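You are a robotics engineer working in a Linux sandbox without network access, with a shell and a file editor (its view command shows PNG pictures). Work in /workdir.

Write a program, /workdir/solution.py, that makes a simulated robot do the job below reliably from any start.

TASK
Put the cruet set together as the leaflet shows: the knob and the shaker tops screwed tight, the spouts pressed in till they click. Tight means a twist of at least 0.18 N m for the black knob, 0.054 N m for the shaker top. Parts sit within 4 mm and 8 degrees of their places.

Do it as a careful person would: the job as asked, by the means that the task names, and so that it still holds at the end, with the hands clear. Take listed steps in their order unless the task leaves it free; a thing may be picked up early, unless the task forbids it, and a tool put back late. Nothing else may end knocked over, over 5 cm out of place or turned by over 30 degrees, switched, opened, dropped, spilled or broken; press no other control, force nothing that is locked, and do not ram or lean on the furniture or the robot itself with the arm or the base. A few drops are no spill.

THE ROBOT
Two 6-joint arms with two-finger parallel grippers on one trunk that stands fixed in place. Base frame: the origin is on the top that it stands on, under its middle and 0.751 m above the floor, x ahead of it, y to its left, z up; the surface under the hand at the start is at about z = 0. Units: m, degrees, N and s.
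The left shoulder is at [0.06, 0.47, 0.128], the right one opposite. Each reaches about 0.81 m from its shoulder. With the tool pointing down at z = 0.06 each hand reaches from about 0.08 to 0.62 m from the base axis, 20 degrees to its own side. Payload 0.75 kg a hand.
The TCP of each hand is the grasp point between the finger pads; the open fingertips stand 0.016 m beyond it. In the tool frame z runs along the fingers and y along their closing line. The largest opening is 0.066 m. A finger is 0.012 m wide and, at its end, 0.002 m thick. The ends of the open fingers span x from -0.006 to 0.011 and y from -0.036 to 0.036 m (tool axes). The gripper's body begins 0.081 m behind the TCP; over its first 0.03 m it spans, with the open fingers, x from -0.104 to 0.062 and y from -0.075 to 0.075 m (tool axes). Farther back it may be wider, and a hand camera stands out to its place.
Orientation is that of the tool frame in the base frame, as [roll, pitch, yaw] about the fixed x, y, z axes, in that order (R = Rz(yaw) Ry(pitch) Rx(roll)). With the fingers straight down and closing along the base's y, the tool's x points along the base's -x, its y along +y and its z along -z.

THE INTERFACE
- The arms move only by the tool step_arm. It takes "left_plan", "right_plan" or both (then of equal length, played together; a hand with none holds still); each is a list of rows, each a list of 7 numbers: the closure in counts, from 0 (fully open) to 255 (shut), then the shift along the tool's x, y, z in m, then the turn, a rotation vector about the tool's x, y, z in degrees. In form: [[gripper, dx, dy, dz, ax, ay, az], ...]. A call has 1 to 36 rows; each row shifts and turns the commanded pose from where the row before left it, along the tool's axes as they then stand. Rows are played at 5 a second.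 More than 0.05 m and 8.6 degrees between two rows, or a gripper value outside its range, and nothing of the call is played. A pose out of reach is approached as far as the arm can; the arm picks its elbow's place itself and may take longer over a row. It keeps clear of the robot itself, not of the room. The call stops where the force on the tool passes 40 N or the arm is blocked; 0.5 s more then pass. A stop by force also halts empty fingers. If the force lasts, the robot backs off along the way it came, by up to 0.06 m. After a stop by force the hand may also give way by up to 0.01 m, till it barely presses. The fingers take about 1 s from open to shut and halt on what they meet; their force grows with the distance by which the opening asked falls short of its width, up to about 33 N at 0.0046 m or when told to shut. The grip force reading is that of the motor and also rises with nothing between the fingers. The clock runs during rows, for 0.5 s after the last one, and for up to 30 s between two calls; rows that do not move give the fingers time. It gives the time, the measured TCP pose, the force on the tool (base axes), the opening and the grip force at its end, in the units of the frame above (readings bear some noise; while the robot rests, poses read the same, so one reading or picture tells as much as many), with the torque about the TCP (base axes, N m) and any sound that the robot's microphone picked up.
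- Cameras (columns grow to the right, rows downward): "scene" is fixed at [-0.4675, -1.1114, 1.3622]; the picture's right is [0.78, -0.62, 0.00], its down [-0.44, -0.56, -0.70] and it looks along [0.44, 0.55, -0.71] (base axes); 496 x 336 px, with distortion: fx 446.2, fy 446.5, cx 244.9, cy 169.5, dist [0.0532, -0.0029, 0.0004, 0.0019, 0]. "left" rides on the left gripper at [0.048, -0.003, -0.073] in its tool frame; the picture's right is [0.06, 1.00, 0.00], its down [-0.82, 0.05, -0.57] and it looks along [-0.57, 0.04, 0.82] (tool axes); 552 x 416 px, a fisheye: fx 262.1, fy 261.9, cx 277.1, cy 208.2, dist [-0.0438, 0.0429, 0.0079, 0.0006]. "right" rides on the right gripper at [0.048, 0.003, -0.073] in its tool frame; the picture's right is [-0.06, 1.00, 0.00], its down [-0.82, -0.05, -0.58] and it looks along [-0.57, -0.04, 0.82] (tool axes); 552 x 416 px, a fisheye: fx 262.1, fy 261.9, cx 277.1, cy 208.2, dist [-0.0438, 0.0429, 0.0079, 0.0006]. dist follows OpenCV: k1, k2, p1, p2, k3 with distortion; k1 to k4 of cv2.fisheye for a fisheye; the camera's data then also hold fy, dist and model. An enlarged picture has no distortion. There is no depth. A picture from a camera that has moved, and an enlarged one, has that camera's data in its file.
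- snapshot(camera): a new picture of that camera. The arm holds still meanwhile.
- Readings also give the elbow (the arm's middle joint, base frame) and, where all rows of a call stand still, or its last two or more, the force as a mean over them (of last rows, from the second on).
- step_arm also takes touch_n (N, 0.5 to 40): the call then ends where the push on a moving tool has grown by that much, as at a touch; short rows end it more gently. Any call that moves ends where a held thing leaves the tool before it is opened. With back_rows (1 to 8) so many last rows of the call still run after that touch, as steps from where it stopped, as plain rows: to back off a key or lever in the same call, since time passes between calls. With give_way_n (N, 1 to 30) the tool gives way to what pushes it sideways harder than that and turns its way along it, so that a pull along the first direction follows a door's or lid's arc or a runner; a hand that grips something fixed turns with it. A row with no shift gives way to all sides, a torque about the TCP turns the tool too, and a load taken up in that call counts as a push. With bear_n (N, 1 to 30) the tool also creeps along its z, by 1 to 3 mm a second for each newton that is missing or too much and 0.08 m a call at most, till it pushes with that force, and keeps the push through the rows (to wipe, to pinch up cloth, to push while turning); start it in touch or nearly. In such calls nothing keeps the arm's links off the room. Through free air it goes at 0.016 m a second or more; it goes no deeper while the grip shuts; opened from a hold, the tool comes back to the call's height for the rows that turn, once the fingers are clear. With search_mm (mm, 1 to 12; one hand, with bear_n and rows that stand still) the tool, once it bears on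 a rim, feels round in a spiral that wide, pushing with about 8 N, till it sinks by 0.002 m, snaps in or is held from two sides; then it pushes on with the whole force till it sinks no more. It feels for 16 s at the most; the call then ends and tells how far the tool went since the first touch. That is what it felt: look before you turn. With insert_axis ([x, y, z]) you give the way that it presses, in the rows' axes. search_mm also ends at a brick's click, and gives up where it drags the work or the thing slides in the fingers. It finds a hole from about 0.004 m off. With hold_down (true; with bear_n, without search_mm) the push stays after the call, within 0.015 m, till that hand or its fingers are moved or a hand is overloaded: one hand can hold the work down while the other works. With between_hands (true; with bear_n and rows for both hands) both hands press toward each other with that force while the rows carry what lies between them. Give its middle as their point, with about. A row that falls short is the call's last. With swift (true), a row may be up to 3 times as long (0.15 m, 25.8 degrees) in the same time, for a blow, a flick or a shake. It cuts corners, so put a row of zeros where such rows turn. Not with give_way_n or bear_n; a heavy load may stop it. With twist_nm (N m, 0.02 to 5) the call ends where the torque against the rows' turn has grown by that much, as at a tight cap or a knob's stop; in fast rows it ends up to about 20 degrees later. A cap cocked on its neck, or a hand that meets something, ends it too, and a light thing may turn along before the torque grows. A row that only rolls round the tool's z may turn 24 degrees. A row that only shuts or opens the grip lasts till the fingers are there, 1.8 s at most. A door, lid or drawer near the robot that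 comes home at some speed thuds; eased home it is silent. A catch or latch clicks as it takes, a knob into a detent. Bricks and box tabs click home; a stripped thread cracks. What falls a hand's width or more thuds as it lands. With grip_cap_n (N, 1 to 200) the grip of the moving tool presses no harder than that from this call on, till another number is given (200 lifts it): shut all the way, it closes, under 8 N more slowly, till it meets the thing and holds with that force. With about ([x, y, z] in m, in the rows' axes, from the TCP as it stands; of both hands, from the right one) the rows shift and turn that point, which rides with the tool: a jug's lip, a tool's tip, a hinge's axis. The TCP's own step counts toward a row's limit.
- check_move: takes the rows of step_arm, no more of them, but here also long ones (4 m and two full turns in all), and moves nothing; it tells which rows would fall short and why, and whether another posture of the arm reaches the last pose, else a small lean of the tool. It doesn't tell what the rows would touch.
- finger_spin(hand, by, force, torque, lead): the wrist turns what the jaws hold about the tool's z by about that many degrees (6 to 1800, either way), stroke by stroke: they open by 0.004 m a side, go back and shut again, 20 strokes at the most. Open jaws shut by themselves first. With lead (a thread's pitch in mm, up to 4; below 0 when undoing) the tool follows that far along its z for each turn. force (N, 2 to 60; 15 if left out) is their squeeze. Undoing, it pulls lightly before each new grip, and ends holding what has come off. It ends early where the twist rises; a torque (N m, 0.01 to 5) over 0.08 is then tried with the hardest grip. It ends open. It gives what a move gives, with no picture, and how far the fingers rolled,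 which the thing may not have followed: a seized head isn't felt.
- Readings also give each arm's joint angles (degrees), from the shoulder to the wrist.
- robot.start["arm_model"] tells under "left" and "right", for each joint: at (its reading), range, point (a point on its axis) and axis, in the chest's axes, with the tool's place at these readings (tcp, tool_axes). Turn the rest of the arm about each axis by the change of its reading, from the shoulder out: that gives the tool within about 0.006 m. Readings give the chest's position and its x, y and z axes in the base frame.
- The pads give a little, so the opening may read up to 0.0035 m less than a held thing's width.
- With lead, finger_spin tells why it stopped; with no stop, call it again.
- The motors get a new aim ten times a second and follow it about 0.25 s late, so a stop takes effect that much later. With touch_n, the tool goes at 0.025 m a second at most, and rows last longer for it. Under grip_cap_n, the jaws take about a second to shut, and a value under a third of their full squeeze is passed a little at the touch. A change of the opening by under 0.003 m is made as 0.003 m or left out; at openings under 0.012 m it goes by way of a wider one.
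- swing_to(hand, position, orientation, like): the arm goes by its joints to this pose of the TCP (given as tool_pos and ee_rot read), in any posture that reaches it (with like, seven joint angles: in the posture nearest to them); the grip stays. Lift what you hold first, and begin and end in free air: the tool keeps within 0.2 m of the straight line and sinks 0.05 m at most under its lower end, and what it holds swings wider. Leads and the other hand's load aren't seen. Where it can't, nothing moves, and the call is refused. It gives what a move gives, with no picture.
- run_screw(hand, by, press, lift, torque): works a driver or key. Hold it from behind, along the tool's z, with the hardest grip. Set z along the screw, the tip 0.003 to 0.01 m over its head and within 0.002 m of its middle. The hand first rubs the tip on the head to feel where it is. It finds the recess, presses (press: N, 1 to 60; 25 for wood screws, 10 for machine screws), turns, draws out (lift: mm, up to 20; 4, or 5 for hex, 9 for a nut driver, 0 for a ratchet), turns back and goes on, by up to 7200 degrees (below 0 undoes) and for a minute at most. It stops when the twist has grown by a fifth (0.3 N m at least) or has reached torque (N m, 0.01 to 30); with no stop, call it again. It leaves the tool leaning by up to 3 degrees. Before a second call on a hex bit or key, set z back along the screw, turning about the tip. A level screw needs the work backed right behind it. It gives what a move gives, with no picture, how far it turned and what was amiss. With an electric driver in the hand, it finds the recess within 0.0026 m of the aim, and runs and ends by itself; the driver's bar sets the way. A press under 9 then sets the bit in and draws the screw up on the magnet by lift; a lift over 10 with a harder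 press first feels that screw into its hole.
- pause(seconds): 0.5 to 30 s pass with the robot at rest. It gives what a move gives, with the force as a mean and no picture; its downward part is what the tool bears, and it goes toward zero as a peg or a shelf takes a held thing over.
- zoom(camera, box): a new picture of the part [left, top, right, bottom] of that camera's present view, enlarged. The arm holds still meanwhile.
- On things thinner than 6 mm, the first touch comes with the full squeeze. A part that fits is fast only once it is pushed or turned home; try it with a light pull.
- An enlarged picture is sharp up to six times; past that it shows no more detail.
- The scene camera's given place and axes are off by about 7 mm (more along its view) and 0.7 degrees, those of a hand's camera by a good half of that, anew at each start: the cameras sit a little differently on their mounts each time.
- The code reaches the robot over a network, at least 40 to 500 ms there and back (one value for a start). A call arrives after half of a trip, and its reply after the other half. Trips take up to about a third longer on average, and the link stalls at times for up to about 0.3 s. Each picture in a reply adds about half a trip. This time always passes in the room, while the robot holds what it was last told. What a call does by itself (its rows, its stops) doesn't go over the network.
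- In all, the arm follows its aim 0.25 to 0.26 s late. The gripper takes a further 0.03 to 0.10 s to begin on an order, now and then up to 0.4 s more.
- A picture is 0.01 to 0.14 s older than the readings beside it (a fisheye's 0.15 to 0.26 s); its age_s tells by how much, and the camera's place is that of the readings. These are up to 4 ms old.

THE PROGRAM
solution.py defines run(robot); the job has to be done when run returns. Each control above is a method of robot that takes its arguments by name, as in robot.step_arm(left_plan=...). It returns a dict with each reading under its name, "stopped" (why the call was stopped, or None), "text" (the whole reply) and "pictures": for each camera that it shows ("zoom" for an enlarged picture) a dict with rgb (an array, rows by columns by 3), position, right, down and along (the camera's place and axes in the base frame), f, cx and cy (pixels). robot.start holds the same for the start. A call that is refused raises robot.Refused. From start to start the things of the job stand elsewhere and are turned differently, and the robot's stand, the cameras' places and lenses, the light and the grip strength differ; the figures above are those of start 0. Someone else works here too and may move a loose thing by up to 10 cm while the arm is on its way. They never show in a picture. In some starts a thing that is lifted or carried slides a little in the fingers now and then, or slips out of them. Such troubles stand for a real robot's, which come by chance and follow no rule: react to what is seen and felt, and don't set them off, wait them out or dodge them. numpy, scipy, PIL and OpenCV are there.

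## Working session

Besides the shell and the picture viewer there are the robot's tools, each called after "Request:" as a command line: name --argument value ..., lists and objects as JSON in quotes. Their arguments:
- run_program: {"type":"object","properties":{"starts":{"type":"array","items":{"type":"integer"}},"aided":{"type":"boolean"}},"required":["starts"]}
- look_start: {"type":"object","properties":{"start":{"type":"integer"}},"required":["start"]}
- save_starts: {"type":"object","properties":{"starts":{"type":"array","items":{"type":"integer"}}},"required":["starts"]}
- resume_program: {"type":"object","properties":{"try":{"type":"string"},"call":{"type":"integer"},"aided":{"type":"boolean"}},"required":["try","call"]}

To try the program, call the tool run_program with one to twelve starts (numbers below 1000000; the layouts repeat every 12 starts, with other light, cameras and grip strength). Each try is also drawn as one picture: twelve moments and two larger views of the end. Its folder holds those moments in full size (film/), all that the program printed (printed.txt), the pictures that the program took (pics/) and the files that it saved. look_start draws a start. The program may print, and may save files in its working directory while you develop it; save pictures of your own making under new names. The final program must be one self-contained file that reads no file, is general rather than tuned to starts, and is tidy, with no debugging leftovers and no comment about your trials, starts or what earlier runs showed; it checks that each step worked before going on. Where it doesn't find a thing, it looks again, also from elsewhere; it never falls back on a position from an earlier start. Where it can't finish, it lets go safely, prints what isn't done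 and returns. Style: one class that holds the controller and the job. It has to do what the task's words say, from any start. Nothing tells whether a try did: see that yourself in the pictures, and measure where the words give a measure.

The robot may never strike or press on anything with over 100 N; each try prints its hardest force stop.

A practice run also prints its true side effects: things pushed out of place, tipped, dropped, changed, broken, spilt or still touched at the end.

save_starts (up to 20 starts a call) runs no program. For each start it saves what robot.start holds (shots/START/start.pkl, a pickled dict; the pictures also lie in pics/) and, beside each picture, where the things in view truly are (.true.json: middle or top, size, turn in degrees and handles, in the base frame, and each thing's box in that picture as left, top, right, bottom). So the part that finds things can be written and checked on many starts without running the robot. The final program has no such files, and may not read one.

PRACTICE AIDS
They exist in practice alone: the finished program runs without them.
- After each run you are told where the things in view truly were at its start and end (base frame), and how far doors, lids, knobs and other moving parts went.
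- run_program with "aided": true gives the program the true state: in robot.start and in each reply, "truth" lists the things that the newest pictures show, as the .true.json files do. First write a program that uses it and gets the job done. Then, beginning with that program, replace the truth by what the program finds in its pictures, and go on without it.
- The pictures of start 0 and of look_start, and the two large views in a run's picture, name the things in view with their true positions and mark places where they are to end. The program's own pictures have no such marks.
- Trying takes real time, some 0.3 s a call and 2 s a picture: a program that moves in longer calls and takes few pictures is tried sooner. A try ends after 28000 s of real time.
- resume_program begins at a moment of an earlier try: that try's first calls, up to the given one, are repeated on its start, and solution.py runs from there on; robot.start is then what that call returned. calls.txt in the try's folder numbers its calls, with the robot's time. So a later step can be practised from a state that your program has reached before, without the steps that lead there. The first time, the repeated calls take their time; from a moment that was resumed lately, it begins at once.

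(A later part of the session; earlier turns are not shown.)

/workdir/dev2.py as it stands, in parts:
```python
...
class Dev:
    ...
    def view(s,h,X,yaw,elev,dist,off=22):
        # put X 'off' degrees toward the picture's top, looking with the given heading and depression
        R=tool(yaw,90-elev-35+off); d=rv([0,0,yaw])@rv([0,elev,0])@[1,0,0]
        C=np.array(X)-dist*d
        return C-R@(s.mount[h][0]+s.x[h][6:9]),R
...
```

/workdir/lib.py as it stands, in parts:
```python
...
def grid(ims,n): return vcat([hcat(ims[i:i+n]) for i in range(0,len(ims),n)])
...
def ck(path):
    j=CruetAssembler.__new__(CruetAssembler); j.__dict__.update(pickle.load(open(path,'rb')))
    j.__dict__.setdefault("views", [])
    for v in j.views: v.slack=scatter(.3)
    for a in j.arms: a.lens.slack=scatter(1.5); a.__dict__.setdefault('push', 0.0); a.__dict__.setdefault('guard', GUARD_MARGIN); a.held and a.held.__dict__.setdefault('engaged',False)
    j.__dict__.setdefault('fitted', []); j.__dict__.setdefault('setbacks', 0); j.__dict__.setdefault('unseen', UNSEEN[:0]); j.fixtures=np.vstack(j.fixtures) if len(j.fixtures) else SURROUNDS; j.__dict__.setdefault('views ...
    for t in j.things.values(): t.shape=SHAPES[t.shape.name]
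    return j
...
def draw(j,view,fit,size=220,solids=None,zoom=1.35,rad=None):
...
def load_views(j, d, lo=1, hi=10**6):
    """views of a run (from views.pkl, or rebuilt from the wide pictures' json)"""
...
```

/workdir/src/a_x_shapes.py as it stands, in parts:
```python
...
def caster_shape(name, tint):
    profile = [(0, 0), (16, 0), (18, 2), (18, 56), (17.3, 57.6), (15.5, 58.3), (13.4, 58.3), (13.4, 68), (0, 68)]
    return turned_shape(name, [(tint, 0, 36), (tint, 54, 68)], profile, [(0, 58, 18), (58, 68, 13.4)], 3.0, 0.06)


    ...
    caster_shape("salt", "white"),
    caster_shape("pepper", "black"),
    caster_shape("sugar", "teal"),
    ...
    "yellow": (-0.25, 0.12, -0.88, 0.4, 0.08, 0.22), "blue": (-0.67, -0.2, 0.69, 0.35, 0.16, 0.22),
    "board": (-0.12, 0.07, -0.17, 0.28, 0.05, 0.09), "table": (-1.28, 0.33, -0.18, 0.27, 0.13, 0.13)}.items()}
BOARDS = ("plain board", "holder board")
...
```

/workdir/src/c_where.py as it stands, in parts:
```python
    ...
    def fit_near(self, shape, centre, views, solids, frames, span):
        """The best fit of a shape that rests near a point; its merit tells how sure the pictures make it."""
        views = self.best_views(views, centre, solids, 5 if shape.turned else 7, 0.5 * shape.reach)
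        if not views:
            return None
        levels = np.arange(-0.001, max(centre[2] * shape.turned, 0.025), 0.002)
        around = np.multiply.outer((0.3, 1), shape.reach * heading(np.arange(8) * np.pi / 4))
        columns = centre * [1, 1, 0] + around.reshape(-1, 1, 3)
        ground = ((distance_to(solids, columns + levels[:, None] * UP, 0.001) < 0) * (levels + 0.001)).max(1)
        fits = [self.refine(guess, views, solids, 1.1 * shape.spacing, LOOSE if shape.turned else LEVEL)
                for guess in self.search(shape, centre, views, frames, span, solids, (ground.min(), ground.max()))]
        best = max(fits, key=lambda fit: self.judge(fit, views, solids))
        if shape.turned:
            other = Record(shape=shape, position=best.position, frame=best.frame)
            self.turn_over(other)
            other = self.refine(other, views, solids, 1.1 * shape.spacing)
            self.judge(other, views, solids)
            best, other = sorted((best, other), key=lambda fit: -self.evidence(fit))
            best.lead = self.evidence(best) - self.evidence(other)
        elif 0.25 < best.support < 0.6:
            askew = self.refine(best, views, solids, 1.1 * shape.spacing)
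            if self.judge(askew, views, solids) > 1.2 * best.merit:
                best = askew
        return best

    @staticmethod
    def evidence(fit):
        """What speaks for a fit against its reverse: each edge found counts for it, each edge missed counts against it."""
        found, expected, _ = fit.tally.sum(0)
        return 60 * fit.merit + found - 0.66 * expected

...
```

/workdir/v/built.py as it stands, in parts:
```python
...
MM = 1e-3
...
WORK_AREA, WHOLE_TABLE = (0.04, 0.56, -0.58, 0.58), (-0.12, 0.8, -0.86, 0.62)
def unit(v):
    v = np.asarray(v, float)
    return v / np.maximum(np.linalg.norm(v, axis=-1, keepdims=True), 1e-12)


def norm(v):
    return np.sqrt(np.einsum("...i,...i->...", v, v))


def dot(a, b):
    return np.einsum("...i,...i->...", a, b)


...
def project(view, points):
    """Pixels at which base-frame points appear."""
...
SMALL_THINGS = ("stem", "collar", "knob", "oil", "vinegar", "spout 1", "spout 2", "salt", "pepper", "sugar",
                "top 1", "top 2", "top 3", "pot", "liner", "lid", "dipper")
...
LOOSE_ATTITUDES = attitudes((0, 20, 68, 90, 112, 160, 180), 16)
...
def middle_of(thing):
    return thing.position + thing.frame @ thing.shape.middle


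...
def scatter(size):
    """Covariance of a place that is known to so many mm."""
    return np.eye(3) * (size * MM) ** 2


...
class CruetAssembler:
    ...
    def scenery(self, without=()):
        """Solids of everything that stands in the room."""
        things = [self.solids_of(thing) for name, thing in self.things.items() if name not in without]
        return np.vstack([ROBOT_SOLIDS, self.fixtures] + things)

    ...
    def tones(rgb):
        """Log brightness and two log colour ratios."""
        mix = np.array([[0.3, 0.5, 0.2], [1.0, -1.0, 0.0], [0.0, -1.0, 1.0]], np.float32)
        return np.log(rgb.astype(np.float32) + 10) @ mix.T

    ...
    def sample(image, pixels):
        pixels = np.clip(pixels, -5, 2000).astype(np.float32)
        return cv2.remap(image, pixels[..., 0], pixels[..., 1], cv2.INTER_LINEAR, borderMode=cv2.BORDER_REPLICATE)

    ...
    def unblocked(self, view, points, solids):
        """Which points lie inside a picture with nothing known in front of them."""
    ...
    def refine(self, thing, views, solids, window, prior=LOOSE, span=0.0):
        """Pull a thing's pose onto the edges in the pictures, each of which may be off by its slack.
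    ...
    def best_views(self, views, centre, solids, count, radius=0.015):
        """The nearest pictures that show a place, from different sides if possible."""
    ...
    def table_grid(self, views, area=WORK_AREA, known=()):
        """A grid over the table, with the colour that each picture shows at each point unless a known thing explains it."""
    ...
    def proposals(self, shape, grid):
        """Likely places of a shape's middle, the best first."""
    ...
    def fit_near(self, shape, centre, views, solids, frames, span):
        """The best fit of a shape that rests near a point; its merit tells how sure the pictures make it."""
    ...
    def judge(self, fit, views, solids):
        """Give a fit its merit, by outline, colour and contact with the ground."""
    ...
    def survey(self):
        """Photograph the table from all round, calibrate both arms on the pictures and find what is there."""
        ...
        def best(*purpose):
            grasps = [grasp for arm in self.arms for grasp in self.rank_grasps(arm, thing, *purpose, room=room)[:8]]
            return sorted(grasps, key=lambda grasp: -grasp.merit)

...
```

```bash
cd /workdir && cat > t_pep.py <<'E'
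from lib import *
def cases():
    for f in sorted(glob.glob('runs/0[56]*/ck_*survey.pkl')):
        d=os.path.dirname(f)
        if int(d[5:8])<52: continue
        j=ck(f)
        if 'pepper' not in j.things: continue
        views=[v for v in load_views(j,d,1,50) if v.dist is not None][:18]
        for v in views: v.slack=scatter(.3)
        yield d,j,views
if __name__=='__main__':
    T={'pepper':[], 'knob':[]}
    for d,j,views in cases():
        o=[]
        for name in T:
            t=j.things[name]; solids=j.scenery([name]); sh=t.shape
            P=t.position+sh.skin[:,:3]@t.frame.T; N=sh.skin[:,3:6]@t.frame.T; A=[]
            for v in j.best_views(views,middle_of(t),solids,5):
                s=dot(unit(v.centre-P),N)>.4; s[s]=j.unblocked(v,P[s],solids)
                if s.any(): A.append(j.tones(j.sample(v.rgb,project(v,P[s])[None])[0])-v.arm.light)
            A=np.vstack(A); T[name].append(A); o+=[np.median(A,0),A.std(0)]
        print(d[5:],*o,'up %.1f'%j.things['pepper'].frame[2,2],(j.things['pepper'].position/MM).round())
    for n in T: A=np.vstack(T[n]); print(n,np.percentile(A,[10,25,50,75,90],axis=0).T)
E
grep -n 'slack' src/c_calib.py; time python3 t_pep.py
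```

```text
142:            view.slack = scatter(0.3)
052_start40 [-0.99  0.06 -0.05] [0.27 0.05 0.12] [-1.11  0.01  0.01] [0.3  0.06 0.11] up 1.0 [ 305. -270.   11.]
052_start41 [-1.    0.07 -0.05] [0.3  0.06 0.13] [-1.19  0.05 -0.01] [0.34 0.07 0.12] up 1.0 [ 314. -270.   10.]
052_start42 [-0.99  0.08 -0.08] [0.28 0.06 0.12] [-1.23 -0.    0.06] [0.55 0.07 0.06] up 1.0 [ 346. -256.   10.]
052_start43 [-1.    0.08 -0.05] [0.31 0.06 0.12] [-1.08  0.03  0.01] [0.26 0.06 0.12] up 1.0 [ 313. -249.    9.]
052_start44 [-0.97  0.08 -0.06] [0.31 0.06 0.12] [-1.16  0.05 -0.02] [0.34 0.07 0.12] up 1.0 [ 323. -257.   10.]
052_start45 [-1.01  0.08 -0.04] [0.5  0.1  0.14] [-1.11  0.03  0.06] [0.35 0.06 0.11] up 1.0 [ 400. -385.   10.]
053_start46 [-0.96  0.03 -0.04] [0.33 0.07 0.13] [-1.03  0.03 -0.02] [0.26 0.05 0.11] up 1.0 [ 319. -280.   10.]
053_start47 [-0.98  0.07 -0.04] [0.34 0.08 0.15] [-1.14  0.07 -0.02] [0.4  0.08 0.13] up 1.0 [ 340. -228.   10.]
053_start48 [-0.99  0.06 -0.05] [0.31 0.06 0.12] [-1.1   0.03  0.  ] [0.29 0.07 0.14] up 1.0 [ 320. -256.   10.]
053_start49 [-1.    0.08 -0.07] [0.27 0.08 0.13] [-1.14  0.03  0.02] [0.3  0.08 0.13] up 1.0 [ 313. -269.   10.]
053_start50 [-0.98  0.05 -0.06] [0.31 0.07 0.16] [-1.08  0.03 -0.03] [0.29 0.06 0.11] up 1.0 [ 310. -268.   10.]
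053_start51 [-0.98  0.09 -0.08] [0.27 0.09 0.13] [-1.13  0.    0.08] [0.26 0.06 0.13] up 1.0 [ 440. -252.    9.]
055_start52 [-0.99  0.08 -0.06] [0.31 0.07 0.14] [-1.2   0.05 -0.02] [0.32 0.07 0.12] up 1.0 [ 306. -268.   11.]
055_start53 [-1.04  0.07 -0.06] [0.31 0.07 0.13] [-1.24  0.04  0.02] [0.37 0.09 0.14] up 1.0 [ 316. -269.    9.]
055_start54 [-0.93  0.07 -0.06] [0.32 0.07 0.14] [-1.27 -0.01  0.05] [0.57 0.08 0.07] up 1.0 [ 347. -257.   11.]
055_start55 [-0.97  0.07 -0.06] [0.27 0.08 0.16] [-1.12  0.03 -0.02] [0.33 0.07 0.12] up 1.0 [ 313. -250.   10.]
055_start56 [-0.9   0.09 -0.08] [0.29 0.06 0.13] [-1.11  0.02  0.01] [0.26 0.06 0.1 ] up 1.0 [ 324. -256.   11.]
055_start57 [-0.99  0.08 -0.01] [0.33 0.08 0.12] [-1.23  0.05 -0.01] [0.36 0.08 0.13] up 1.0 [ 399. -385.   10.]
056_start64 [-0.97  0.08 -0.06] [0.26 0.08 0.14] [-1.17  0.05  0.04] [0.35 0.07 0.12] up 1.0 [ 305. -270.   10.]
056_start65 [-1.01  0.07 -0.03] [0.33 0.07 0.14] [-1.13  0.05 -0.02] [0.34 0.07 0.13] up 1.0 [ 316. -269.   10.]
056_start68 [-1.07  0.09 -0.1 ] [0.26 0.06 0.13] [-1.22  0.03  0.04] [0.34 0.08 0.15] up 1.0 [ 325. -256.    9.]
056_start69 [-1.    0.09 -0.06] [0.51 0.08 0.11] [-1.15  0.03  0.04] [0.33 0.06 0.11] up 1.0 [ 400. -384.   11.]
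056_start70 [-0.96  0.04 -0.04] [0.46 0.08 0.15] [-1.13  0.02  0.04] [0.27 0.06 0.13] up 1.0 [ 319. -279.   11.]
056_start71 [-1.12  0.11 -0.11] [0.28 0.06 0.12] [-1.18  0.04 -0.02] [0.39 0.07 0.14] up 1.0 [ 340. -227.   10.]
057_start72 [-0.97  0.07 -0.07] [0.3  0.05 0.1 ] [-1.07  0.01 -0.  ] [0.3  0.06 0.11] up 1.0 [ 320. -257.   10.]
057_start73 [-0.98  0.08 -0.07] [0.28 0.06 0.12] [-1.1   0.05 -0.02] [0.28 0.06 0.12] up 1.0 [ 313. -268.   11.]
057_start74 [-0.95  0.06 -0.01] [0.28 0.07 0.14] [-1.06  0.02  0.02] [0.3  0.07 0.1 ] up 1.0 [ 310. -267.   11.]
057_start75 [-1.    0.07 -0.04] [0.26 0.09 0.12] [-1.19  0.02  0.05] [0.35 0.07 0.13] up 1.0 [ 440. -252.    9.]
057_start76 [-0.98  0.08 -0.08] [0.28 0.06 0.13] [-1.11  0.04 -0.01] [0.27 0.07 0.11] up 1.0 [ 305. -270.   11.]
057_start77 [-0.96  0.05 -0.02] [0.31 0.08 0.15] [-1.06  0.06 -0.02] [0.35 0.07 0.14] up 1.0 [ 315. -269.   10.]
057_start79 [-0.98  0.07 -0.05] [0.31 0.07 0.13] [-1.08  0.04  0.02] [0.34 0.07 0.12] up 1.0 [ 314. -249.    9.]
057_start80 [-1.03  0.1  -0.13] [0.29 0.06 0.13] [-1.11  0.04  0.04] [0.35 0.06 0.12] up 1.0 [ 324. -258.   10.]
057_start81 [-1.05  0.08 -0.06] [0.51 0.1  0.15] [-1.21  0.04 -0.01] [0.3  0.07 0.12] up 1.0 [ 399. -385.   11.]
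057_start82 [-1.1   0.05 -0.03] [0.4  0.1  0.17] [-1.27  0.02  0.01] [0.36 0.07 0.13] up 1.0 [ 317. -279.    9.]
057_start83 [-0.95  0.06 -0.04] [0.34 0.08 0.15] [-1.11  0.06 -0.06] [0.34 0.07 0.14] up 1.0 [ 340. -227.   11.]
060_start105 [-1.12  0.08 -0.06] [0.5  0.1  0.14] [-1.22  0.03  0.03] [0.35 0.07 0.13] up 1.0 [ 399. -384.   11.]
060_start109 [-1.04  0.1  -0.09] [0.28 0.08 0.15] [-1.16  0.06 -0.02] [0.35 0.08 0.12] up 1.0 [ 313. -269.    9.]
060_start84 [-0.98  0.1  -0.06] [0.31 0.07 0.13] [-1.17  0.03  0.09] [0.31 0.07 0.14] up 1.0 [ 320. -256.   11.]
060_start86 [-1.09  0.03  0.02] [0.33 0.09 0.15] [-1.12  0.02  0.01] [0.33 0.07 0.12] up 1.0 [ 311. -267.   10.]
060_start87 [-0.95  0.07 -0.03] [0.3  0.09 0.14] [-1.08  0.    0.06] [0.32 0.07 0.13] up 1.0 [ 438. -252.   10.]
060_start88 [-1.01  0.07 -0.05] [0.29 0.08 0.14] [-1.24  0.03  0.05] [0.3  0.08 0.13] up 1.0 [ 306. -270.   11.]
060_start89 [-1.02  0.07 -0.05] [0.3  0.06 0.12] [-1.14  0.03 -0.02] [0.28 0.06 0.11] up 1.0 [ 314. -270.   10.]
060_start90 [-0.94  0.07 -0.05] [0.29 0.07 0.13] [-1.3  -0.01  0.05] [0.55 0.08 0.07] up 1.0 [ 347. -256.   10.]
060_start91 [-0.98  0.1  -0.09] [0.31 0.07 0.13] [-1.11  0.04  0.05] [0.32 0.06 0.11] up 1.0 [ 313. -250.   10.]
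060_start92 [-0.96  0.1  -0.12] [0.3  0.06 0.11] [-1.2   0.05  0.01] [0.27 0.08 0.13] up 1.0 [ 324. -256.   11.]
060_start94 [-0.97  0.02 -0.03] [0.29 0.06 0.11] [-1.14  0.02 -0.01] [0.33 0.06 0.12] up 1.0 [ 320. -278.   10.]
060_start95 [-0.99  0.08 -0.08] [0.28 0.06 0.12] [-1.14  0.04 -0.02] [0.35 0.08 0.13] up 1.0 [ 341. -228.   10.]
pepper [[-1.4  -1.18 -0.99 -0.81 -0.62]
 [-0.02  0.02  0.07  0.13  0.17]
 [-0.28 -0.18 -0.06  0.01  0.06]]
knob [[-1.47 -1.3  -1.14 -0.97 -0.61]
 [-0.04 -0.    0.03  0.08  0.14]
 [-0.2  -0.09  0.01  0.06  0.11]]
real	0m22.669s
user	0m10.973s
sys	0m0.880s
```

```bash
cd /workdir && cat > t_pep2.py <<'E'
from t_pep import *
import lib
name=sys.argv[1]
if len(sys.argv)>2: exec(sys.argv[2])
R=[];M=[]
for d,j,views in cases():
    if name not in j.things: continue
    t=j.things[name]; everything=dict(j.things); o=[]
    for mode in (0,1):
        j.things={n:x for n,x in everything.items() if n!=name and (mode or n not in SMALL_THINGS)}
        g=j.table_grid(views,WORK_AREA,[n for n in ('rack',)+SMALL_THINGS if n in j.things])
        P=list(itertools.islice(j.proposals(t.shape,g),40)); k=next((k for k,p in enumerate(P) if norm(p-middle_of(t))<.018),99)
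        m=0
        if k<99 and mode==0:
            fit=j.fit_near(t.shape,P[k],views,j.scenery(),LOOSE_ATTITUDES,max(.011,.4*t.shape.reach)); m=fit.merit*(norm(middle_of(fit)-middle_of(t))<.008); M.append(m)
        o+=[k]+[round(m,2)]*(mode==0)
    R.append(o); print(d[14:],*o,end=' | ',flush=True)
R=np.array(R); print('\nin 9:',(R[:,[0,2]]<9).mean(0),'first',(R[:,[0,2]]<2).mean(0),'merit',np.percentile(M,[0,10,50]))
E
(time python3 t_pep2.py pepper) > v/a.txt 2>&1 & python3 t_pep2.py pepper 'TINTS["black"]=np.float32([[-1.0,.07,-.07],[.3,.075,.13]])' ; wait; cat v/a.txt
```

```text
40 3 0.36 1 | 41 2 0.38 0 | 42 0 0.0 0 | 43 3 0.0 0 | 44 2 0.41 0 | 45 2 0.0 0 | 46 3 0.15 0 | 47 2 0.34 0 | 48 1 0.33 0 | 49 4 0.34 0 | 50 3 0.34 0 | 51 4 0.32 1 | 52 4 0.34 1 | 53 3 0.38 0 | 54 0 0.0 0 | 55 3 0.33 0 | 56 2 0.0 0 | 57 1 0.0 0 | 64 3 0.35 0 | 65 2 0.35 0 | 68 2 0.0 0 | 69 2 0.0 0 | 70 4 0.0 0 | 71 2 0.35 0 | 72 1 0.34 0 | 73 11 0.0 0 | 74 3 0.0 0 | 75 3 0.36 0 | 76 5 0.34 0 | 77 2 0.29 0 | 79 2 0.0 0 | 80 2 0.0 0 | 81 1 0.38 0 | 82 8 0.0 1 | 83 1 0.0 0 | 105 1 0.0 0 | 109 4 0.31 0 | 84 1 0.24 0 | 86 4 0.37 1 | 87 2 0.28 0 | 88 3 0.31 0 | 89 3 0.33 0 | 90 0 0.0 0 | 91 2 0.0 0 | 92 2 0.0 0 | 94 4 0.0 0 | 95 2 0.0 0 | 
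in 9: [0.98 1.  ] first [0.21 1.  ] merit [0.   0.   0.28]
40 3 0.32 0 | 41 2 0.32 0 | 42 0 0.0 0 | 43 1 0.0 0 | 44 1 0.37 0 | 45 1 0.0 0 | 46 3 0.23 0 | 47 1 0.32 0 | 48 1 0.3 0 | 49 5 0.31 0 | 50 3 0.0 0 | 51 13 0.29 5 | 52 3 0.0 0 | 53 2 0.34 0 | 54 0 0.0 0 | 55 2 0.3 0 | 56 1 0.0 0 | 57 1 0.0 0 | 64 3 0.31 0 | 65 2 0.32 0 | 68 1 0.0 0 | 69 1 0.0 0 | 70 3 0.0 0 | 71 1 0.31 0 | 72 1 0.31 0 | 73 7 0.0 0 | 74 2 0.0 0 | 75 3 0.34 0 | 76 4 0.0 0 | 77 1 0.28 0 | 79 3 0.28 0 | 80 2 0.0 0 | 81 1 0.36 0 | 82 5 0.0 0 | 83 1 0.0 0 | 105 1 0.0 0 | 109 5 0.26 0 | 84 1 0.22 0 | 86 3 0.35 0 | 87 5 0.26 1 | 88 3 0.28 0 | 89 2 0.0 0 | 90 1 0.0 0 | 91 1 0.0 0 | 92 1 0.0 0 | 94 1 0.0 0 | 95 1 0.0 0 | 
in 9: [0.98 1.  ] first [0.49 0.98] merit [0. 0. 0.]

real	2m13.124s
user	2m8.118s
sys	0m3.554s
```

```bash
cd /workdir && sed -n 60,135p src/a_x_shapes.py; sed -n 236,250p src/a_x_shapes.py; cat > t_pep3.py <<'E'
from t_pep import *
ims=[]
for d,j,views in cases():
    if d[14:] not in ('43','68','90','74','105'): continue
    t=j.things['pepper']; j.things={n:x for n,x in j.things.items() if n not in SMALL_THINGS}
    g=j.table_grid(views,WORK_AREA,['rack'])
    P=list(itertools.islice(j.proposals(t.shape,g),40)); k=next((k for k,p in enumerate(P) if norm(p-middle_of(t))<.018),99)
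    fit=j.fit_near(t.shape,P[k],views,j.scenery(),LOOSE_ATTITUDES,max(.011,.4*t.shape.reach))
    vs=j.best_views(views,P[k],j.scenery(),5,.5*t.shape.reach); tr=j.refine(t,vs,j.scenery(),.003); j.judge(tr,vs,j.scenery())
    print(d,(P[k]-middle_of(t))/MM,(middle_of(fit)-middle_of(t))/MM,fit.frame[:,2],'%.2f %.2f'%(fit.merit,fit.support),'true %.2f %.2f'%(tr.merit,tr.support))
    ims+=[draw(j,v,fit,200) for v in vs]
cv2.imwrite('v/t.jpg',grid(ims,5))
E
python3 t_pep3.py
```

```text
                                      np.tile([area, tint], (len(points), 1))])
    return np.vstack(edges), np.vstack(limbs), np.vstack(skin or [np.zeros((0, 8))])


def finish_shape(shape):
    """Add what follows from a shape's solids: its middle, reach and a filling of balls."""
    shape.solids = np.array(shape.solids)
    extent = shape.solids[:, 12:15] + shape.solids[:, 15:].max(1)[:, None] * [1, 1, 0]
    low, high = (shape.solids[:, :3] - extent).min(0), (shape.solids[:, :3] + extent).max(0)
    shape.middle, shape.height = (low + high) / 2, high[2]
    shape.reach = norm(shape.edges[:, :3] - shape.middle).max()
    balls = []
    for solid in shape.solids:
        centre, half, radius = solid[:3], solid[12:15], solid[15:].max()
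        if radius:
            size = min(radius * 0.5, half[2])
            for height in np.linspace(size - half[2], half[2] - size, int(half[2] / max(size, 0.006) * 1.2) + 1):
                girth = np.interp(height, [-half[2], half[2]], solid[15:])
                around = heading(np.arange(8) * np.pi / 4) * (girth - size) if radius > 0.005 else np.zeros((1, 3))
                balls += [np.r_[centre + point + height * UP, size if radius > 0.005 else radius] for point in around]
        else:
            size = half.min()
            grid = [np.linspace(size - h, h - size, int((h - size) / 0.011) + 1) for h in half]
            balls += [np.r_[centre + point, size] for point in itertools.product(*grid)]
    shape.balls = np.array(balls)
    shape.hull = shape.edges[:, :3] if shape.turned else np.array(list(itertools.product(*zip(low, high))))
    return shape


def turned_shape(name, colours, profile, solids, spacing, mass):
    """A turned part; colours is one tint, or a list of bands (tint, from height, to height)."""
    colours = [(colours, 0, 200)] if isinstance(colours, str) else colours
    edges, limbs, skin = turned_surface(profile, spacing, colours)
    return finish_shape(Record(name=name, tints=[band[0] for band in colours], edges=edges, limbs=limbs, skin=skin, turned=True,
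                               solids=[cone(*row) for row in solids], spacing=spacing * MM, mass=mass))


def flat_shape(name, tint, edges, solids, spacing, mass, skin, post=None):
    """A part with straight edges, and perhaps a turned post on its z axis."""
    limbs = np.zeros((0, 4))
    if post:
        rings, limbs, _ = turned_surface(post, 2.5)
        edges = edges + [rings]
    skin = np.array([(x * MM, y * MM, z * MM, 0, 0, 1, (3 * spacing * MM) ** 2, 0) for x, y, z in skin])
    return finish_shape(Record(name=name, tints=(tint,), edges=np.vstack(edges), limbs=limbs, skin=skin,
                               turned=False, solids=solids, spacing=spacing * MM, mass=mass))


def bottle_shape(name, tint):
    profile = [(0, 0), (20, 0), (22, 2), (22, 73), (21.3, 76.5), (12.2, 93.2), (12.2, 107), (11.2, 108), (8.4, 108), (8.4, 100)]
    solids = [(0, 75, 22), (75, 93, 22, 12.2), (93, 108, 12.2)]
    return turned_shape(name, [(tint, 0, 35), (tint, 58, 108)], profile, solids, 3.5, 0.1)


def caster_shape(name, tint):
    profile = [(0, 0), (16, 0), (18, 2), (18, 56), (17.3, 57.6), (15.5, 58.3), (13.4, 58.3), (13.4, 68), (0, 68)]
    return turned_shape(name, [(tint, 0, 36), (tint, 54, 68)], profile, [(0, 58, 18), (58, 68, 13.4)], 3.0, 0.06)


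def tube_shape(name, tint, radius, height, spacing):
    return turned_shape(name, tint, [(4.6, 3), (4.6, 0), (radius, 0), (radius, height), (4.6, height), (4.6, height - 3)],
                        [(0, height, radius)], spacing, 0.02)


# The stand and the rack have their origin under the rod, x toward the back and y to the left.
RACK_PLATE = 0.032
RACK_HOLES = {"oil": (22, 70, 22.8), "vinegar": (22, -70, 22.8), "salt": (-50, 78, 18.8), "pepper": (-50, 26, 18.8),
              "sugar": (-50, -26, 18.8), "pot": (-50, -78, 18.8)}
SHAPES = {shape.name: shape for shape in (
    flat_shape("stand", "wood",
               [box_edges((-87, -120, 0), (63, 120, 20), 6), box_edges((-80, -113, 14), (56, 113, 20), 6, True)],
               [box((-87, -120, 0), (63, 120, 14)), box((-87, -120, 14), (-80, 120, 20)), box((56, -120, 14), (63, 120, 20)),
                box((-87, -120, 14), (63, -113, 20)), box((-87, 113, 14), (63, 120, 20)), cone(14, 182, 4)], 6, 0.35,
               itertools.product(range(-66, 50, 18), range(-99, 100, 18), [14]),
               post=[(4, 14), (4, 167), (3.8, 168), (3.8, 180.5), (2.7, 182), (0, 182)]),
    flat_shape("rack", "steel",
LOOSE_ATTITUDES = attitudes((0, 20, 68, 90, 112, 160, 180), 16)
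GRID_STEP = 0.005
FOOTPRINT = np.stack(np.meshgrid(range(-16, 17), range(-16, 17), [0], indexing="ij"), -1)[:, :, 0] * GRID_STEP
GRID_LEVELS = np.array([0.012, 0.021, 0.032, 0.042, 0.056])
SURE, DOUBTFUL = 0.45, 0.12
TOLD_BY_OUTLINE = {"stand": 0.58, "rack": 0.62, "set": 0.58, "stem": 0.72}
SOCKET_FLOOR = 0.028


def middle_of(thing):
    return thing.position + thing.frame @ thing.shape.middle


def belief(shifts, turns, axes=np.eye(3)):
    """Information matrix of a pose that is known to so many mm and degrees along the given axes."""
runs/052_start43 [ -2.65 -11.29  -4.39] [  0.79  -0.29 -10.01] [ 0.01 -0.03 -1.  ] 0.09 0.46 true 0.26 0.50
runs/056_start68 [-4.71 -8.5  -4.32] [ -0.05  -0.86 -10.08] [ 0.02  0.   -1.  ] 0.12 0.57 true 0.32 0.54
runs/057_start74 [ -5.14 -12.58  -5.62] [-0.36  0.83 -9.71] [ 0.   -0.01 -1.  ] 0.11 0.52 true 0.30 0.52
runs/060_start105 [ 5.98 -6.48 -5.75] [ -0.3   -1.61 -10.27] [-0.01  0.01 -1.  ] 0.12 0.55 true 0.32 0.53
runs/060_start90 [-1.64 -4.44 -5.12] [ 0.53 -0.99 -9.69] [-0.02  0.01 -1.  ] 0.11 0.48 true 0.30 0.50
```

View /workdir/v/t.jpg

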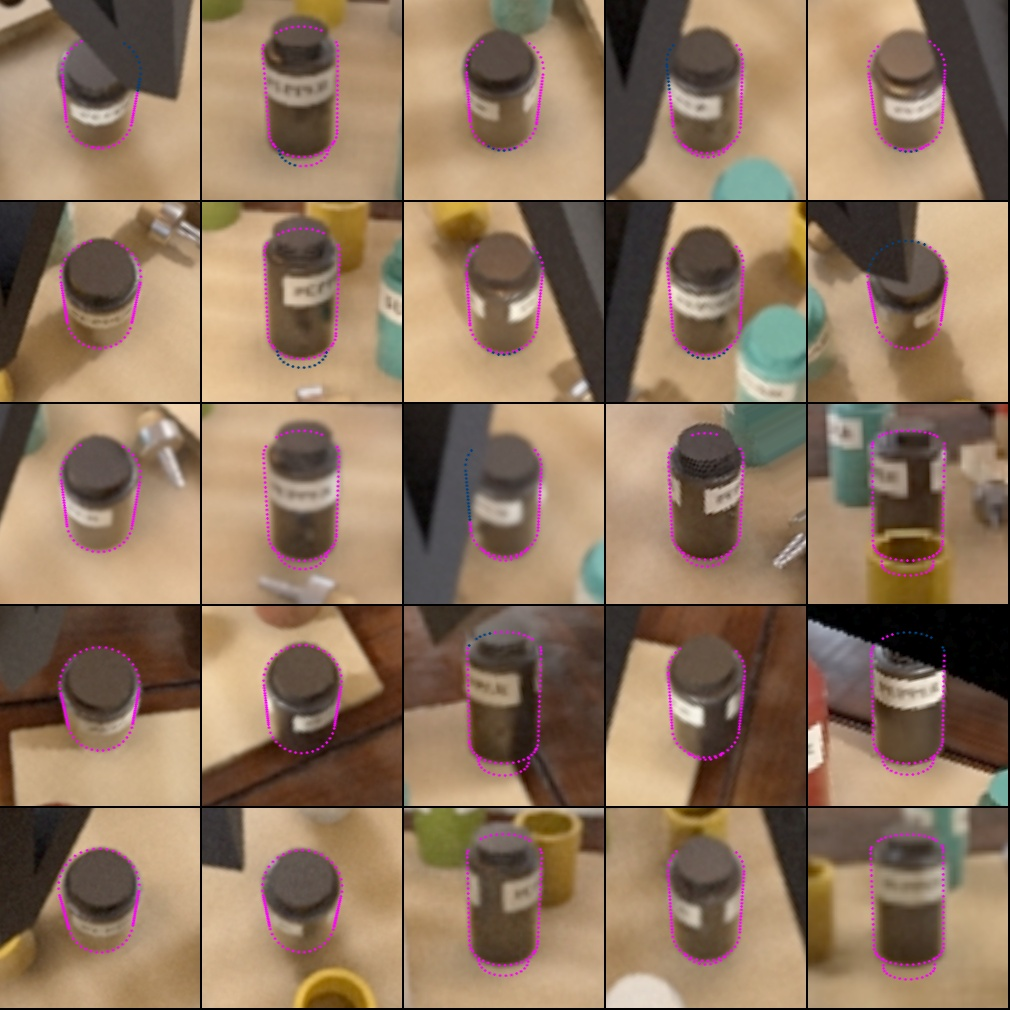

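```bash
cd /workdir && cat ed.py; python3 - <<'E'
import re
def sub(f,a,b):
    s=open(f).read(); assert s.count(a)==1,(a,s.count(a)); open(f,'w').write(s.replace(a,b))
f='src/c_where.py'
sub(f,'''            best, other = sorted((best, other), key=lambda fit: -self.evidence(fit))
            best.lead = self.evidence(best) - self.evidence(other)
''','''            best, other = sorted((best, other), key=lambda fit: -self.evidence(fit, views))
            best.lead = self.evidence(best, views) - self.evidence(other, views)
''')
sub(f,'''    def evidence(fit):
        """What speaks for a fit against its reverse: each edge found counts for it, each edge missed counts against it."""
        found, expected, _ = fit.tally.sum(0)
''','''    def evidence(fit, views):
        """What speaks for a fit against its reverse; in enlarged pictures edges found count for it, edges missed against it."""
        found, expected, _ = [view.dist is None for view in views] @ fit.tally
''')
f='src/a_x_shapes.py'
sub(f,'caster_shape("pepper", "black")','caster_shape("pepper", "dusky")')
sub(f,'''    "board": (-0.12,''','''    "dusky": (-1.0, 0.07, -0.07, 0.3, 0.075, 0.13),
    "board": (-0.12,''')
E
(python3 t_pep2.py pot) > v/a.txt 2>&1 & python3 t_pep2.py pepper ; wait; cat v/a.txt
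```

```text
def sub(f, a, b, n=1):
    f = f if '.' in f else __import__('glob').glob('/workdir/src/'+f+'*.py')[0]
    s=open(f).read(); assert s.count(a)>=1, (f,a); open(f,'w').write(s.replace(a,b) if n==0 else s.replace(a,b,n))
def between(f, a, b, new):
    f = f if '.' in f else __import__('glob').glob('/workdir/src/'+f+'*.py')[0]
    s=open(f).read(); i=s.index(a); j=s.index(b,i+1) if b else len(s); open(f,'w').write(s[:i]+new+s[j:])
40 3 0.36 1 | 41 2 0.38 0 | 42 0 0.32 0 | 43 3 0.31 0 | 44 2 0.41 0 | 45 2 0.34 0 | 46 3 0.25 0 | 47 2 0.34 0 | 48 1 0.33 0 | 49 4 0.34 0 | 50 3 0.34 0 | 51 4 0.32 1 | 52 4 0.34 1 | 53 3 0.38 0 | 54 0 0.34 0 | 55 3 0.33 0 | 56 2 0.31 0 | 57 1 0.31 0 | 64 3 0.35 0 | 65 2 0.35 0 | 68 2 0.36 0 | 69 2 0.31 0 | 70 4 0.26 0 | 71 2 0.35 0 | 72 1 0.34 0 | 73 11 0.29 0 | 74 3 0.32 0 | 75 3 0.36 0 | 76 5 0.34 0 | 77 2 0.29 0 | 79 2 0.34 0 | 80 2 0.29 0 | 81 1 0.38 0 | 82 8 0.29 1 | 83 1 0.27 0 | 105 1 0.33 0 | 109 4 0.31 0 | 84 1 0.24 0 | 86 4 0.37 1 | 87 2 0.28 0 | 88 3 0.31 0 | 89 3 0.33 0 | 90 0 0.33 0 | 91 2 0.29 0 | 92 2 0.34 0 | 94 4 0.34 0 | 95 2 0.31 0 | 
in 9: [0.98 1.  ] first [0.21 1.  ] merit [0.24 0.29 0.33]
40 1 0.5 0 | 41 1 0.51 0 | 42 2 0.19 0 | 43 1 0.46 0 | 44 1 0.44 0 | 45 0 0.56 0 | 46 1 0.51 0 | 47 2 0.23 0 | 48 1 0.47 0 | 49 1 0.39 0 | 50 1 0.41 0 | 51 1 0.44 0 | 52 1 0.45 0 | 53 1 0.51 0 | 54 2 0.22 0 | 55 1 0.43 0 | 56 1 0.21 0 | 57 0 0.47 0 | 64 1 0.47 0 | 65 1 0.5 0 | 68 1 0.4 0 | 69 0 0.48 0 | 70 0 0.45 0 | 71 1 0.28 0 | 72 1 0.52 0 | 73 1 0.35 0 | 74 1 0.41 0 | 75 1 0.52 0 | 76 1 0.46 0 | 77 1 0.42 0 | 79 1 0.48 0 | 80 1 0.19 0 | 81 1 0.58 0 | 82 0 0.59 0 | 83 2 0.21 0 | 105 0 0.57 0 | 109 1 0.39 0 | 84 1 0.39 0 | 86 1 0.46 0 | 87 1 0.45 0 | 88 1 0.46 0 | 89 1 0.42 0 | 90 2 0.18 0 | 91 1 0.39 0 | 92 1 0.23 0 | 94 1 0.5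 0 | 95 2 0.39 0 | 
in 9: [1. 1.] first [0.87 1.  ] merit [0.18 0.22 0.45]
```

```bash
cd /workdir && cp solution.py final_v2.py && cat runs/061_start122/pics/000_scene.json; echo; cat runs/061_start122/pics/942_zoom.json; echo; cat runs/061_start122/pics/940_zoom.json; echo; cat runs/061_start122/pics/954_zoom.json; echo; cat src/b_motion.py | sed -n 1,250p
```

```text
{"position": [0.2877, 0.7249, 0.7487], "right": [-0.9994, -0.0335, 0.0], "down": [-0.0235, 0.7024, -0.7114], "along": [0.0238, -0.711, -0.7028], "f": 296.2, "cx": 244.9, "cy": 169.5, "fy": 296.4, "dist": [0.0532, -0.0029, 0.0004, 0.0019, 0], "model": "radial", "age_s": 0.039}
{"position": [0.3227, -0.1761, 0.1264], "right": [-0.6613, -0.7114, -0.2378], "down": [-0.0992, -0.2314, 0.9678], "along": [-0.7435, 0.6637, 0.0825], "f": 1231.0, "cx": 620.5, "cy": 754.0, "age_s": 0.234}
{"position": [0.2227, 0.0216, 0.1958], "right": [0.9297, -0.3672, -0.0261], "down": [-0.328, -0.8585, 0.3943], "along": [-0.1672, -0.358, -0.9186], "f": 728.8, "cx": 269.0, "cy": 410.4, "age_s": 0.17}
{"position": [0.1887, -0.0884, 0.162], "right": [-0.9149, 0.3953, 0.0828], "down": [0.2459, 0.3824, 0.8906], "along": [0.3204, 0.8352, -0.447], "f": 978.0, "cx": 260.1, "cy": 520.6, "age_s": 0.224}


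class Setback(Exception):
    """A step went wrong in a way that calls for another look and another try."""


class CruetAssembler:
    """Controller for both arms, and the assembly job."""

    def __init__(self, robot):
        self.robot = robot
        self.reply = robot.start
        self.random = np.random.default_rng(0)
        self.things = {}
        self.fitted = []
        self.fixtures = SURROUNDS
        self.unseen = UNSEEN
        self.setbacks = 0
        self.arms = [Record(name=hand, nominal=NOMINAL[hand], mount=(CAMERA_PLACE[hand], turn(CAMERA_TURN[hand])),
                            drift=np.zeros((6, 2)), doubt=np.tile(np.diag([(0.3 * DEG) ** 2, 0.1]), (6, 1, 1)),
                            closure=0, held=None, push=0.0, guard=GUARD_MARGIN) for hand in HANDS]
        for arm, other in zip(self.arms, self.arms[::-1]):
            arm.other = other
            self.set_errors(arm, np.zeros(len(ERROR_SIZES)))
            self.take_readings(arm)
            self.lose_anchor(arm)
        for arm in self.arms:
            arm.lens = self.make_view(arm, robot.start["pictures"][arm.name])

    # ------------------------------------------------------------------ readings

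    def call(self, name, **arguments):
        try:
            reply = getattr(self.robot, name)(**arguments)
        except self.robot.Refused as refusal:
            raise Setback("%s was refused: %s" % (name, refusal)) from None
        if "left_tool_pos" in reply:
            self.reply = reply
            for arm in self.arms:
                self.take_readings(arm)
        return reply

    @staticmethod
    def reconcile(arm, angles, position, frame, weights):
        """Joint angles that agree best with rounded angles and a rounded TCP pose."""
        origin, attitude = forward(arm.nominal, angles)
        weights = np.repeat(weights, 3)
        gap = np.r_[position - origin, turn_vector(frame @ attitude.T)]
        rows = np.vstack([jacobian(arm.nominal, angles, origin) * weights[:, None], np.eye(6)])
        return angles + np.linalg.lstsq(rows, np.r_[gap * weights, np.zeros(6)], rcond=None)[0]

    def take_readings(self, arm):
        hand, reply = arm.name, self.reply
        angles = np.delete(reply[hand + "_joint angles"], 2) * DEG * JOINT_SIGNS[hand]
        frame = Rotation.from_euler("xyz", reply[hand + "_ee_rot"], degrees=True).as_matrix()
        arm.reading = self.reconcile(arm, angles, reply[hand + "_tool_pos"], frame, [6.0, 0.6])
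        arm.opening = reply[hand + "_gripper_width"]
        if arm.held:
            position, frame = self.pose(arm)
            arm.held.thing.position, arm.held.thing.frame = position + frame @ arm.held.position, frame @ arm.held.frame

    def hold(self, arm, thing):
        """Note that a hand has a thing, and how that sits in it now."""
        position, frame = self.pose(arm)
        arm.held = Record(thing=thing, position=(thing.position - position) @ frame, frame=frame.T @ thing.frame, engaged=False)

    @staticmethod
    def joints(arm):
        return arm.reading + arm.errors[:6]

    def pose(self, arm):
        return forward(arm, self.joints(arm))

    def holder_of(self, thing):
        return next((arm for arm in self.arms if arm.held and arm.held.thing is thing), None)

    def whim(self):
        """A random bonus that makes a plan come out differently after a setback."""
        return self.random.normal(0, 0.15 * min(self.setbacks, 3))

    # ------------------------------------------------------------------ servoing

    @staticmethod
    def servo_lag(arm, q):
        """Sag of each joint under gravity and the tool's downward push, and half its friction band."""
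        position, frame, axes, points = arm_frames(arm, q)
        masses = LINK_MASSES + ((arm.held.thing.shape.mass if arm.held else 0) - arm.push / 9.81,)
        centres = (points[2], points[3], points[3] + 0.1 * frame[:, 2], position)
        torque = sum(-9.81 * mass * np.cross(axes, centre - points)[:, 2] * (np.arange(6) < carriers)
                     for mass, centre, carriers in zip(masses, centres, (2, 3, 6, 6)))
        sag = torque / STIFFNESS
        return sag, FRICTION + LOAD_FRICTION * abs(sag)

    def command_for(self, arm, reading):
        sag, band = self.servo_lag(arm, reading)
        return reading - sag - arm.drift[:, 0] + arm.direction * band * (1 + arm.drift[:, 1])

    def learn_lag(self, arm, travelled):
        """Kalman update of each joint's offset and friction from where it came to rest."""
        surprise = self.command_for(arm, arm.reading) - arm.command
        row = np.stack([np.ones(6), -arm.direction * self.servo_lag(arm, arm.reading)[1]], 1)
        arm.doubt[:, 0, 0] += (0.25 * DEG) ** 2 * min(1.0, 0.08 + travelled / (15 * DEG))
        spread = apply(arm.doubt, row)
        gain = spread / (dot(row, spread) + (0.13 * DEG) ** 2)[:, None]
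        arm.drift += gain * np.clip(surprise, -DEG, DEG)[:, None]
        arm.drift[:, 1] = np.clip(arm.drift[:, 1], -0.7, 1.0)
        arm.doubt -= gain[:, :, None] * spread[:, None, :]

    def lose_anchor(self, arm):
        """The robot has changed the commanded pose by itself: estimate it."""
        arm.direction, arm.push = np.zeros(6), 0.0
        arm.command = self.command_for(arm, arm.reading)
        arm.anchored = False

    def anchor(self, arm):
        """Make the commanded pose known again; only in free air."""
        if arm.anchored:
            return
        position, frame = forward(arm.nominal, arm.command)
        angles = Rotation.from_matrix(frame).as_euler("xyz", degrees=True)
        try:
            self.call("swing_to", hand=arm.name, position=position.tolist(), orientation=angles.tolist(),
                      like=list(self.reply[arm.name + "_joint angles"]))
        except Setback:
            return
        arm.anchored = True
        arm.drift[:, 0] = 0
        arm.doubt[:, 0, 0] = (0.3 * DEG) ** 2

    def rows_for(self, arm, path, push):
        """step_arm rows that take the true joints along a path, allowing for sag and friction."""
        rows, expected = [], arm.reading
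        for q in [path[0]] * int(max(push - arm.push, (arm.push - push) / 2) / PUSH_RATE) + list(path):
            arm.push += np.clip(push - arm.push, -2 * PUSH_RATE, PUSH_RATE)
            move = q - arm.errors[:6] - expected
            moving = abs(move) > 0.05 * DEG
            arm.direction = np.where(moving, np.sign(move), arm.direction)
            expected = expected + move * moving
            command = self.command_for(arm, expected)
            for pieces in itertools.count(1):
                positions, frames = forward(arm.nominal, np.linspace(arm.command, command, pieces + 1))
                back = np.swapaxes(frames[:-1], 1, 2)
                shifts, turns = apply(back, np.diff(positions, axis=0)), turn_vector(back @ frames[1:]) / DEG
                if norm(shifts).max() < 0.049 and norm(turns).max() < 8.5:
                    break
            rows += [[arm.closure] + row for row in np.hstack([shifts, turns]).tolist()]
            arm.command = command
        return rows

    def send(self, arm, rows, **options):
        """Play rows; tells whether all of them ran."""
        for first in range(0, len(rows), 36):
            reply = self.call("step_arm", **{arm.name + "_plan": rows[first:first + 36]}, **options)
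            if reply["stopped"] or "out of reach" in reply["text"]:
                self.lose_anchor(arm)
                arm.other.anchored = False
                arm.guard += 3 * MM * ("robot's body" in reply["text"])
                return False
        return True

    @staticmethod
    def still_rows(arm, count):
        return [[arm.closure] + [0.0] * 6] * count

    def follow(self, arm, path, free=True, push=0.0):
        """Move along true joint angles, pushing down with so many newtons; in free air the servo model learns."""
        start = arm.reading
        if not self.send(arm, self.rows_for(arm, path, push) + self.still_rows(arm, 1)):
            raise Setback("the %s arm was stopped: %s" % (arm.name, self.reply["stopped"]))
        if free:
            self.learn_lag(arm, abs(arm.reading - start)[:5].max())

    def straight_path(self, arm, position, frame, step, start=None):
        """Joint path along a straight line of the TCP."""
        origin, attitude = start or self.pose(arm)
        twist = turn_vector(frame @ attitude.T)
        count = int(max(norm(position - origin) / step, norm(twist) / (5 * DEG))) + 1
        share = np.arange(1, count + 1)[:, None] / count
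        path, slack = inverse(arm, origin + share * (position - origin), turn(share * twist) @ attitude)
        if slack.min() < -6 * DEG or path[:, 2].min() < 14 * DEG:
            raise Setback("the %s arm cannot move straight there" % arm.name)
        return path

    def move_straight(self, arm, position, frame=None, step=0.012, free=True):
        path = self.straight_path(arm, position, self.pose(arm)[1] if frame is None else frame, step)
        if self.gap_to_other(arm, path) < 0.01:
            self.make_way(arm.other)
        self.follow(arm, path, free)

    def set_opening(self, arm, width, **options):
        arm.closure = int(round(255 * np.clip(1 - width / FULL_OPENING, 0, 1)))
        return self.send(arm, self.still_rows(arm, 2), **options)

    # ------------------------------------------------------------------ obstacles and paths

    @staticmethod
    def solids_of(thing):
        return placed_solids(thing.shape.solids, thing.position, thing.frame)

    def scenery(self, without=()):
        """Solids of everything that stands in the room."""
        things = [self.solids_of(thing) for name, thing in self.things.items() if name not in without]
        return np.vstack([ROBOT_SOLIDS, self.fixtures] + things)

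    def arm_solids(self, arm, q=None):
        position, frame, _, points = arm_frames(arm, self.joints(arm) if q is None else q)
        return np.vstack([placed_solids(HAND_SOLIDS, position, frame),
                          rod_between(points[1], points[2], 0.05), rod_between(points[2], points[3], 0.04)])

    def obstacles(self, arm):
        return np.vstack([self.scenery([arm.held.thing.name] if arm.held else ()), self.unseen, self.arm_solids(arm.other)])

    @staticmethod
    def load_balls(held):
        balls = held.thing.shape.balls.copy()
        balls[:, :3] = held.position + balls[:, :3] @ held.frame.T
        return balls

    def moving_balls(self, arm):
        balls = hand_balls(arm.opening)
        return np.vstack([balls, self.load_balls(arm.held)]) if arm.held else balls

    @staticmethod
    def clearance(arm, q, balls, solids, limit=0.03):
        """Least distance from the hand's balls and the forearm to the solids, and from the arm to itself."""
        position, frame, _, points = arm_frames(arm, q)
        centres = position[..., None, :] + balls[:, :3] @ np.swapaxes(frame, -1, -2)
        gaps = np.full(centres.shape[:-1], float(limit))
        for group in (balls[:, 3] <= 0.016, balls[:, 3] > 0.016):
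            if group.any():
                radii = balls[group, 3]
                gaps[..., group] = distance_to(solids, centres[..., group, :], limit + radii.max()) - radii
        elbow, wrist = points[..., 2:3, :], points[..., 3:4, :]
        forearm = wrist + np.linspace(0.15, 1, 6)[:, None] * (elbow - wrist)
        forearm_gap = distance_to(solids, forearm, limit + 0.035) - 0.035
        bulky = (balls[:, 2] > -0.13) & (balls[:, 3] > 0.012)
        offset, back = centres[..., bulky, :] - wrist, unit(elbow - wrist)
        own_gap = norm(offset - np.maximum(dot(offset, back), 0)[..., None] * back) - balls[bulky, 3] - 0.02
        gaps = [gaps, forearm_gap, 3 * own_gap, dot(wrist - arm.shoulder, heading(q[..., :1])) - 0.05]
        if norm(position - arm.shoulder).min() < 0.33:
            position, frame = forward(arm.nominal, q - arm.errors[:6])
            own = balls[:len(BODY_BALLS) + 2 * len(FINGER_BALLS)]
            centres = position[..., None, :] + own[:, :3] @ np.swapaxes(frame, -1, -2)
            gaps.append(solid_distance(BASE_GUARD[arm.name], centres) - own[:, 3] - arm.guard)
        return np.minimum(np.concatenate(gaps, -1).min(-1), limit)

    @staticmethod
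    def paced(arm, postures, steps):
        """Postures for rows along a dense path: no longer than the steps there, and easing in and out."""
        positions, frames = forward(arm, postures)
```

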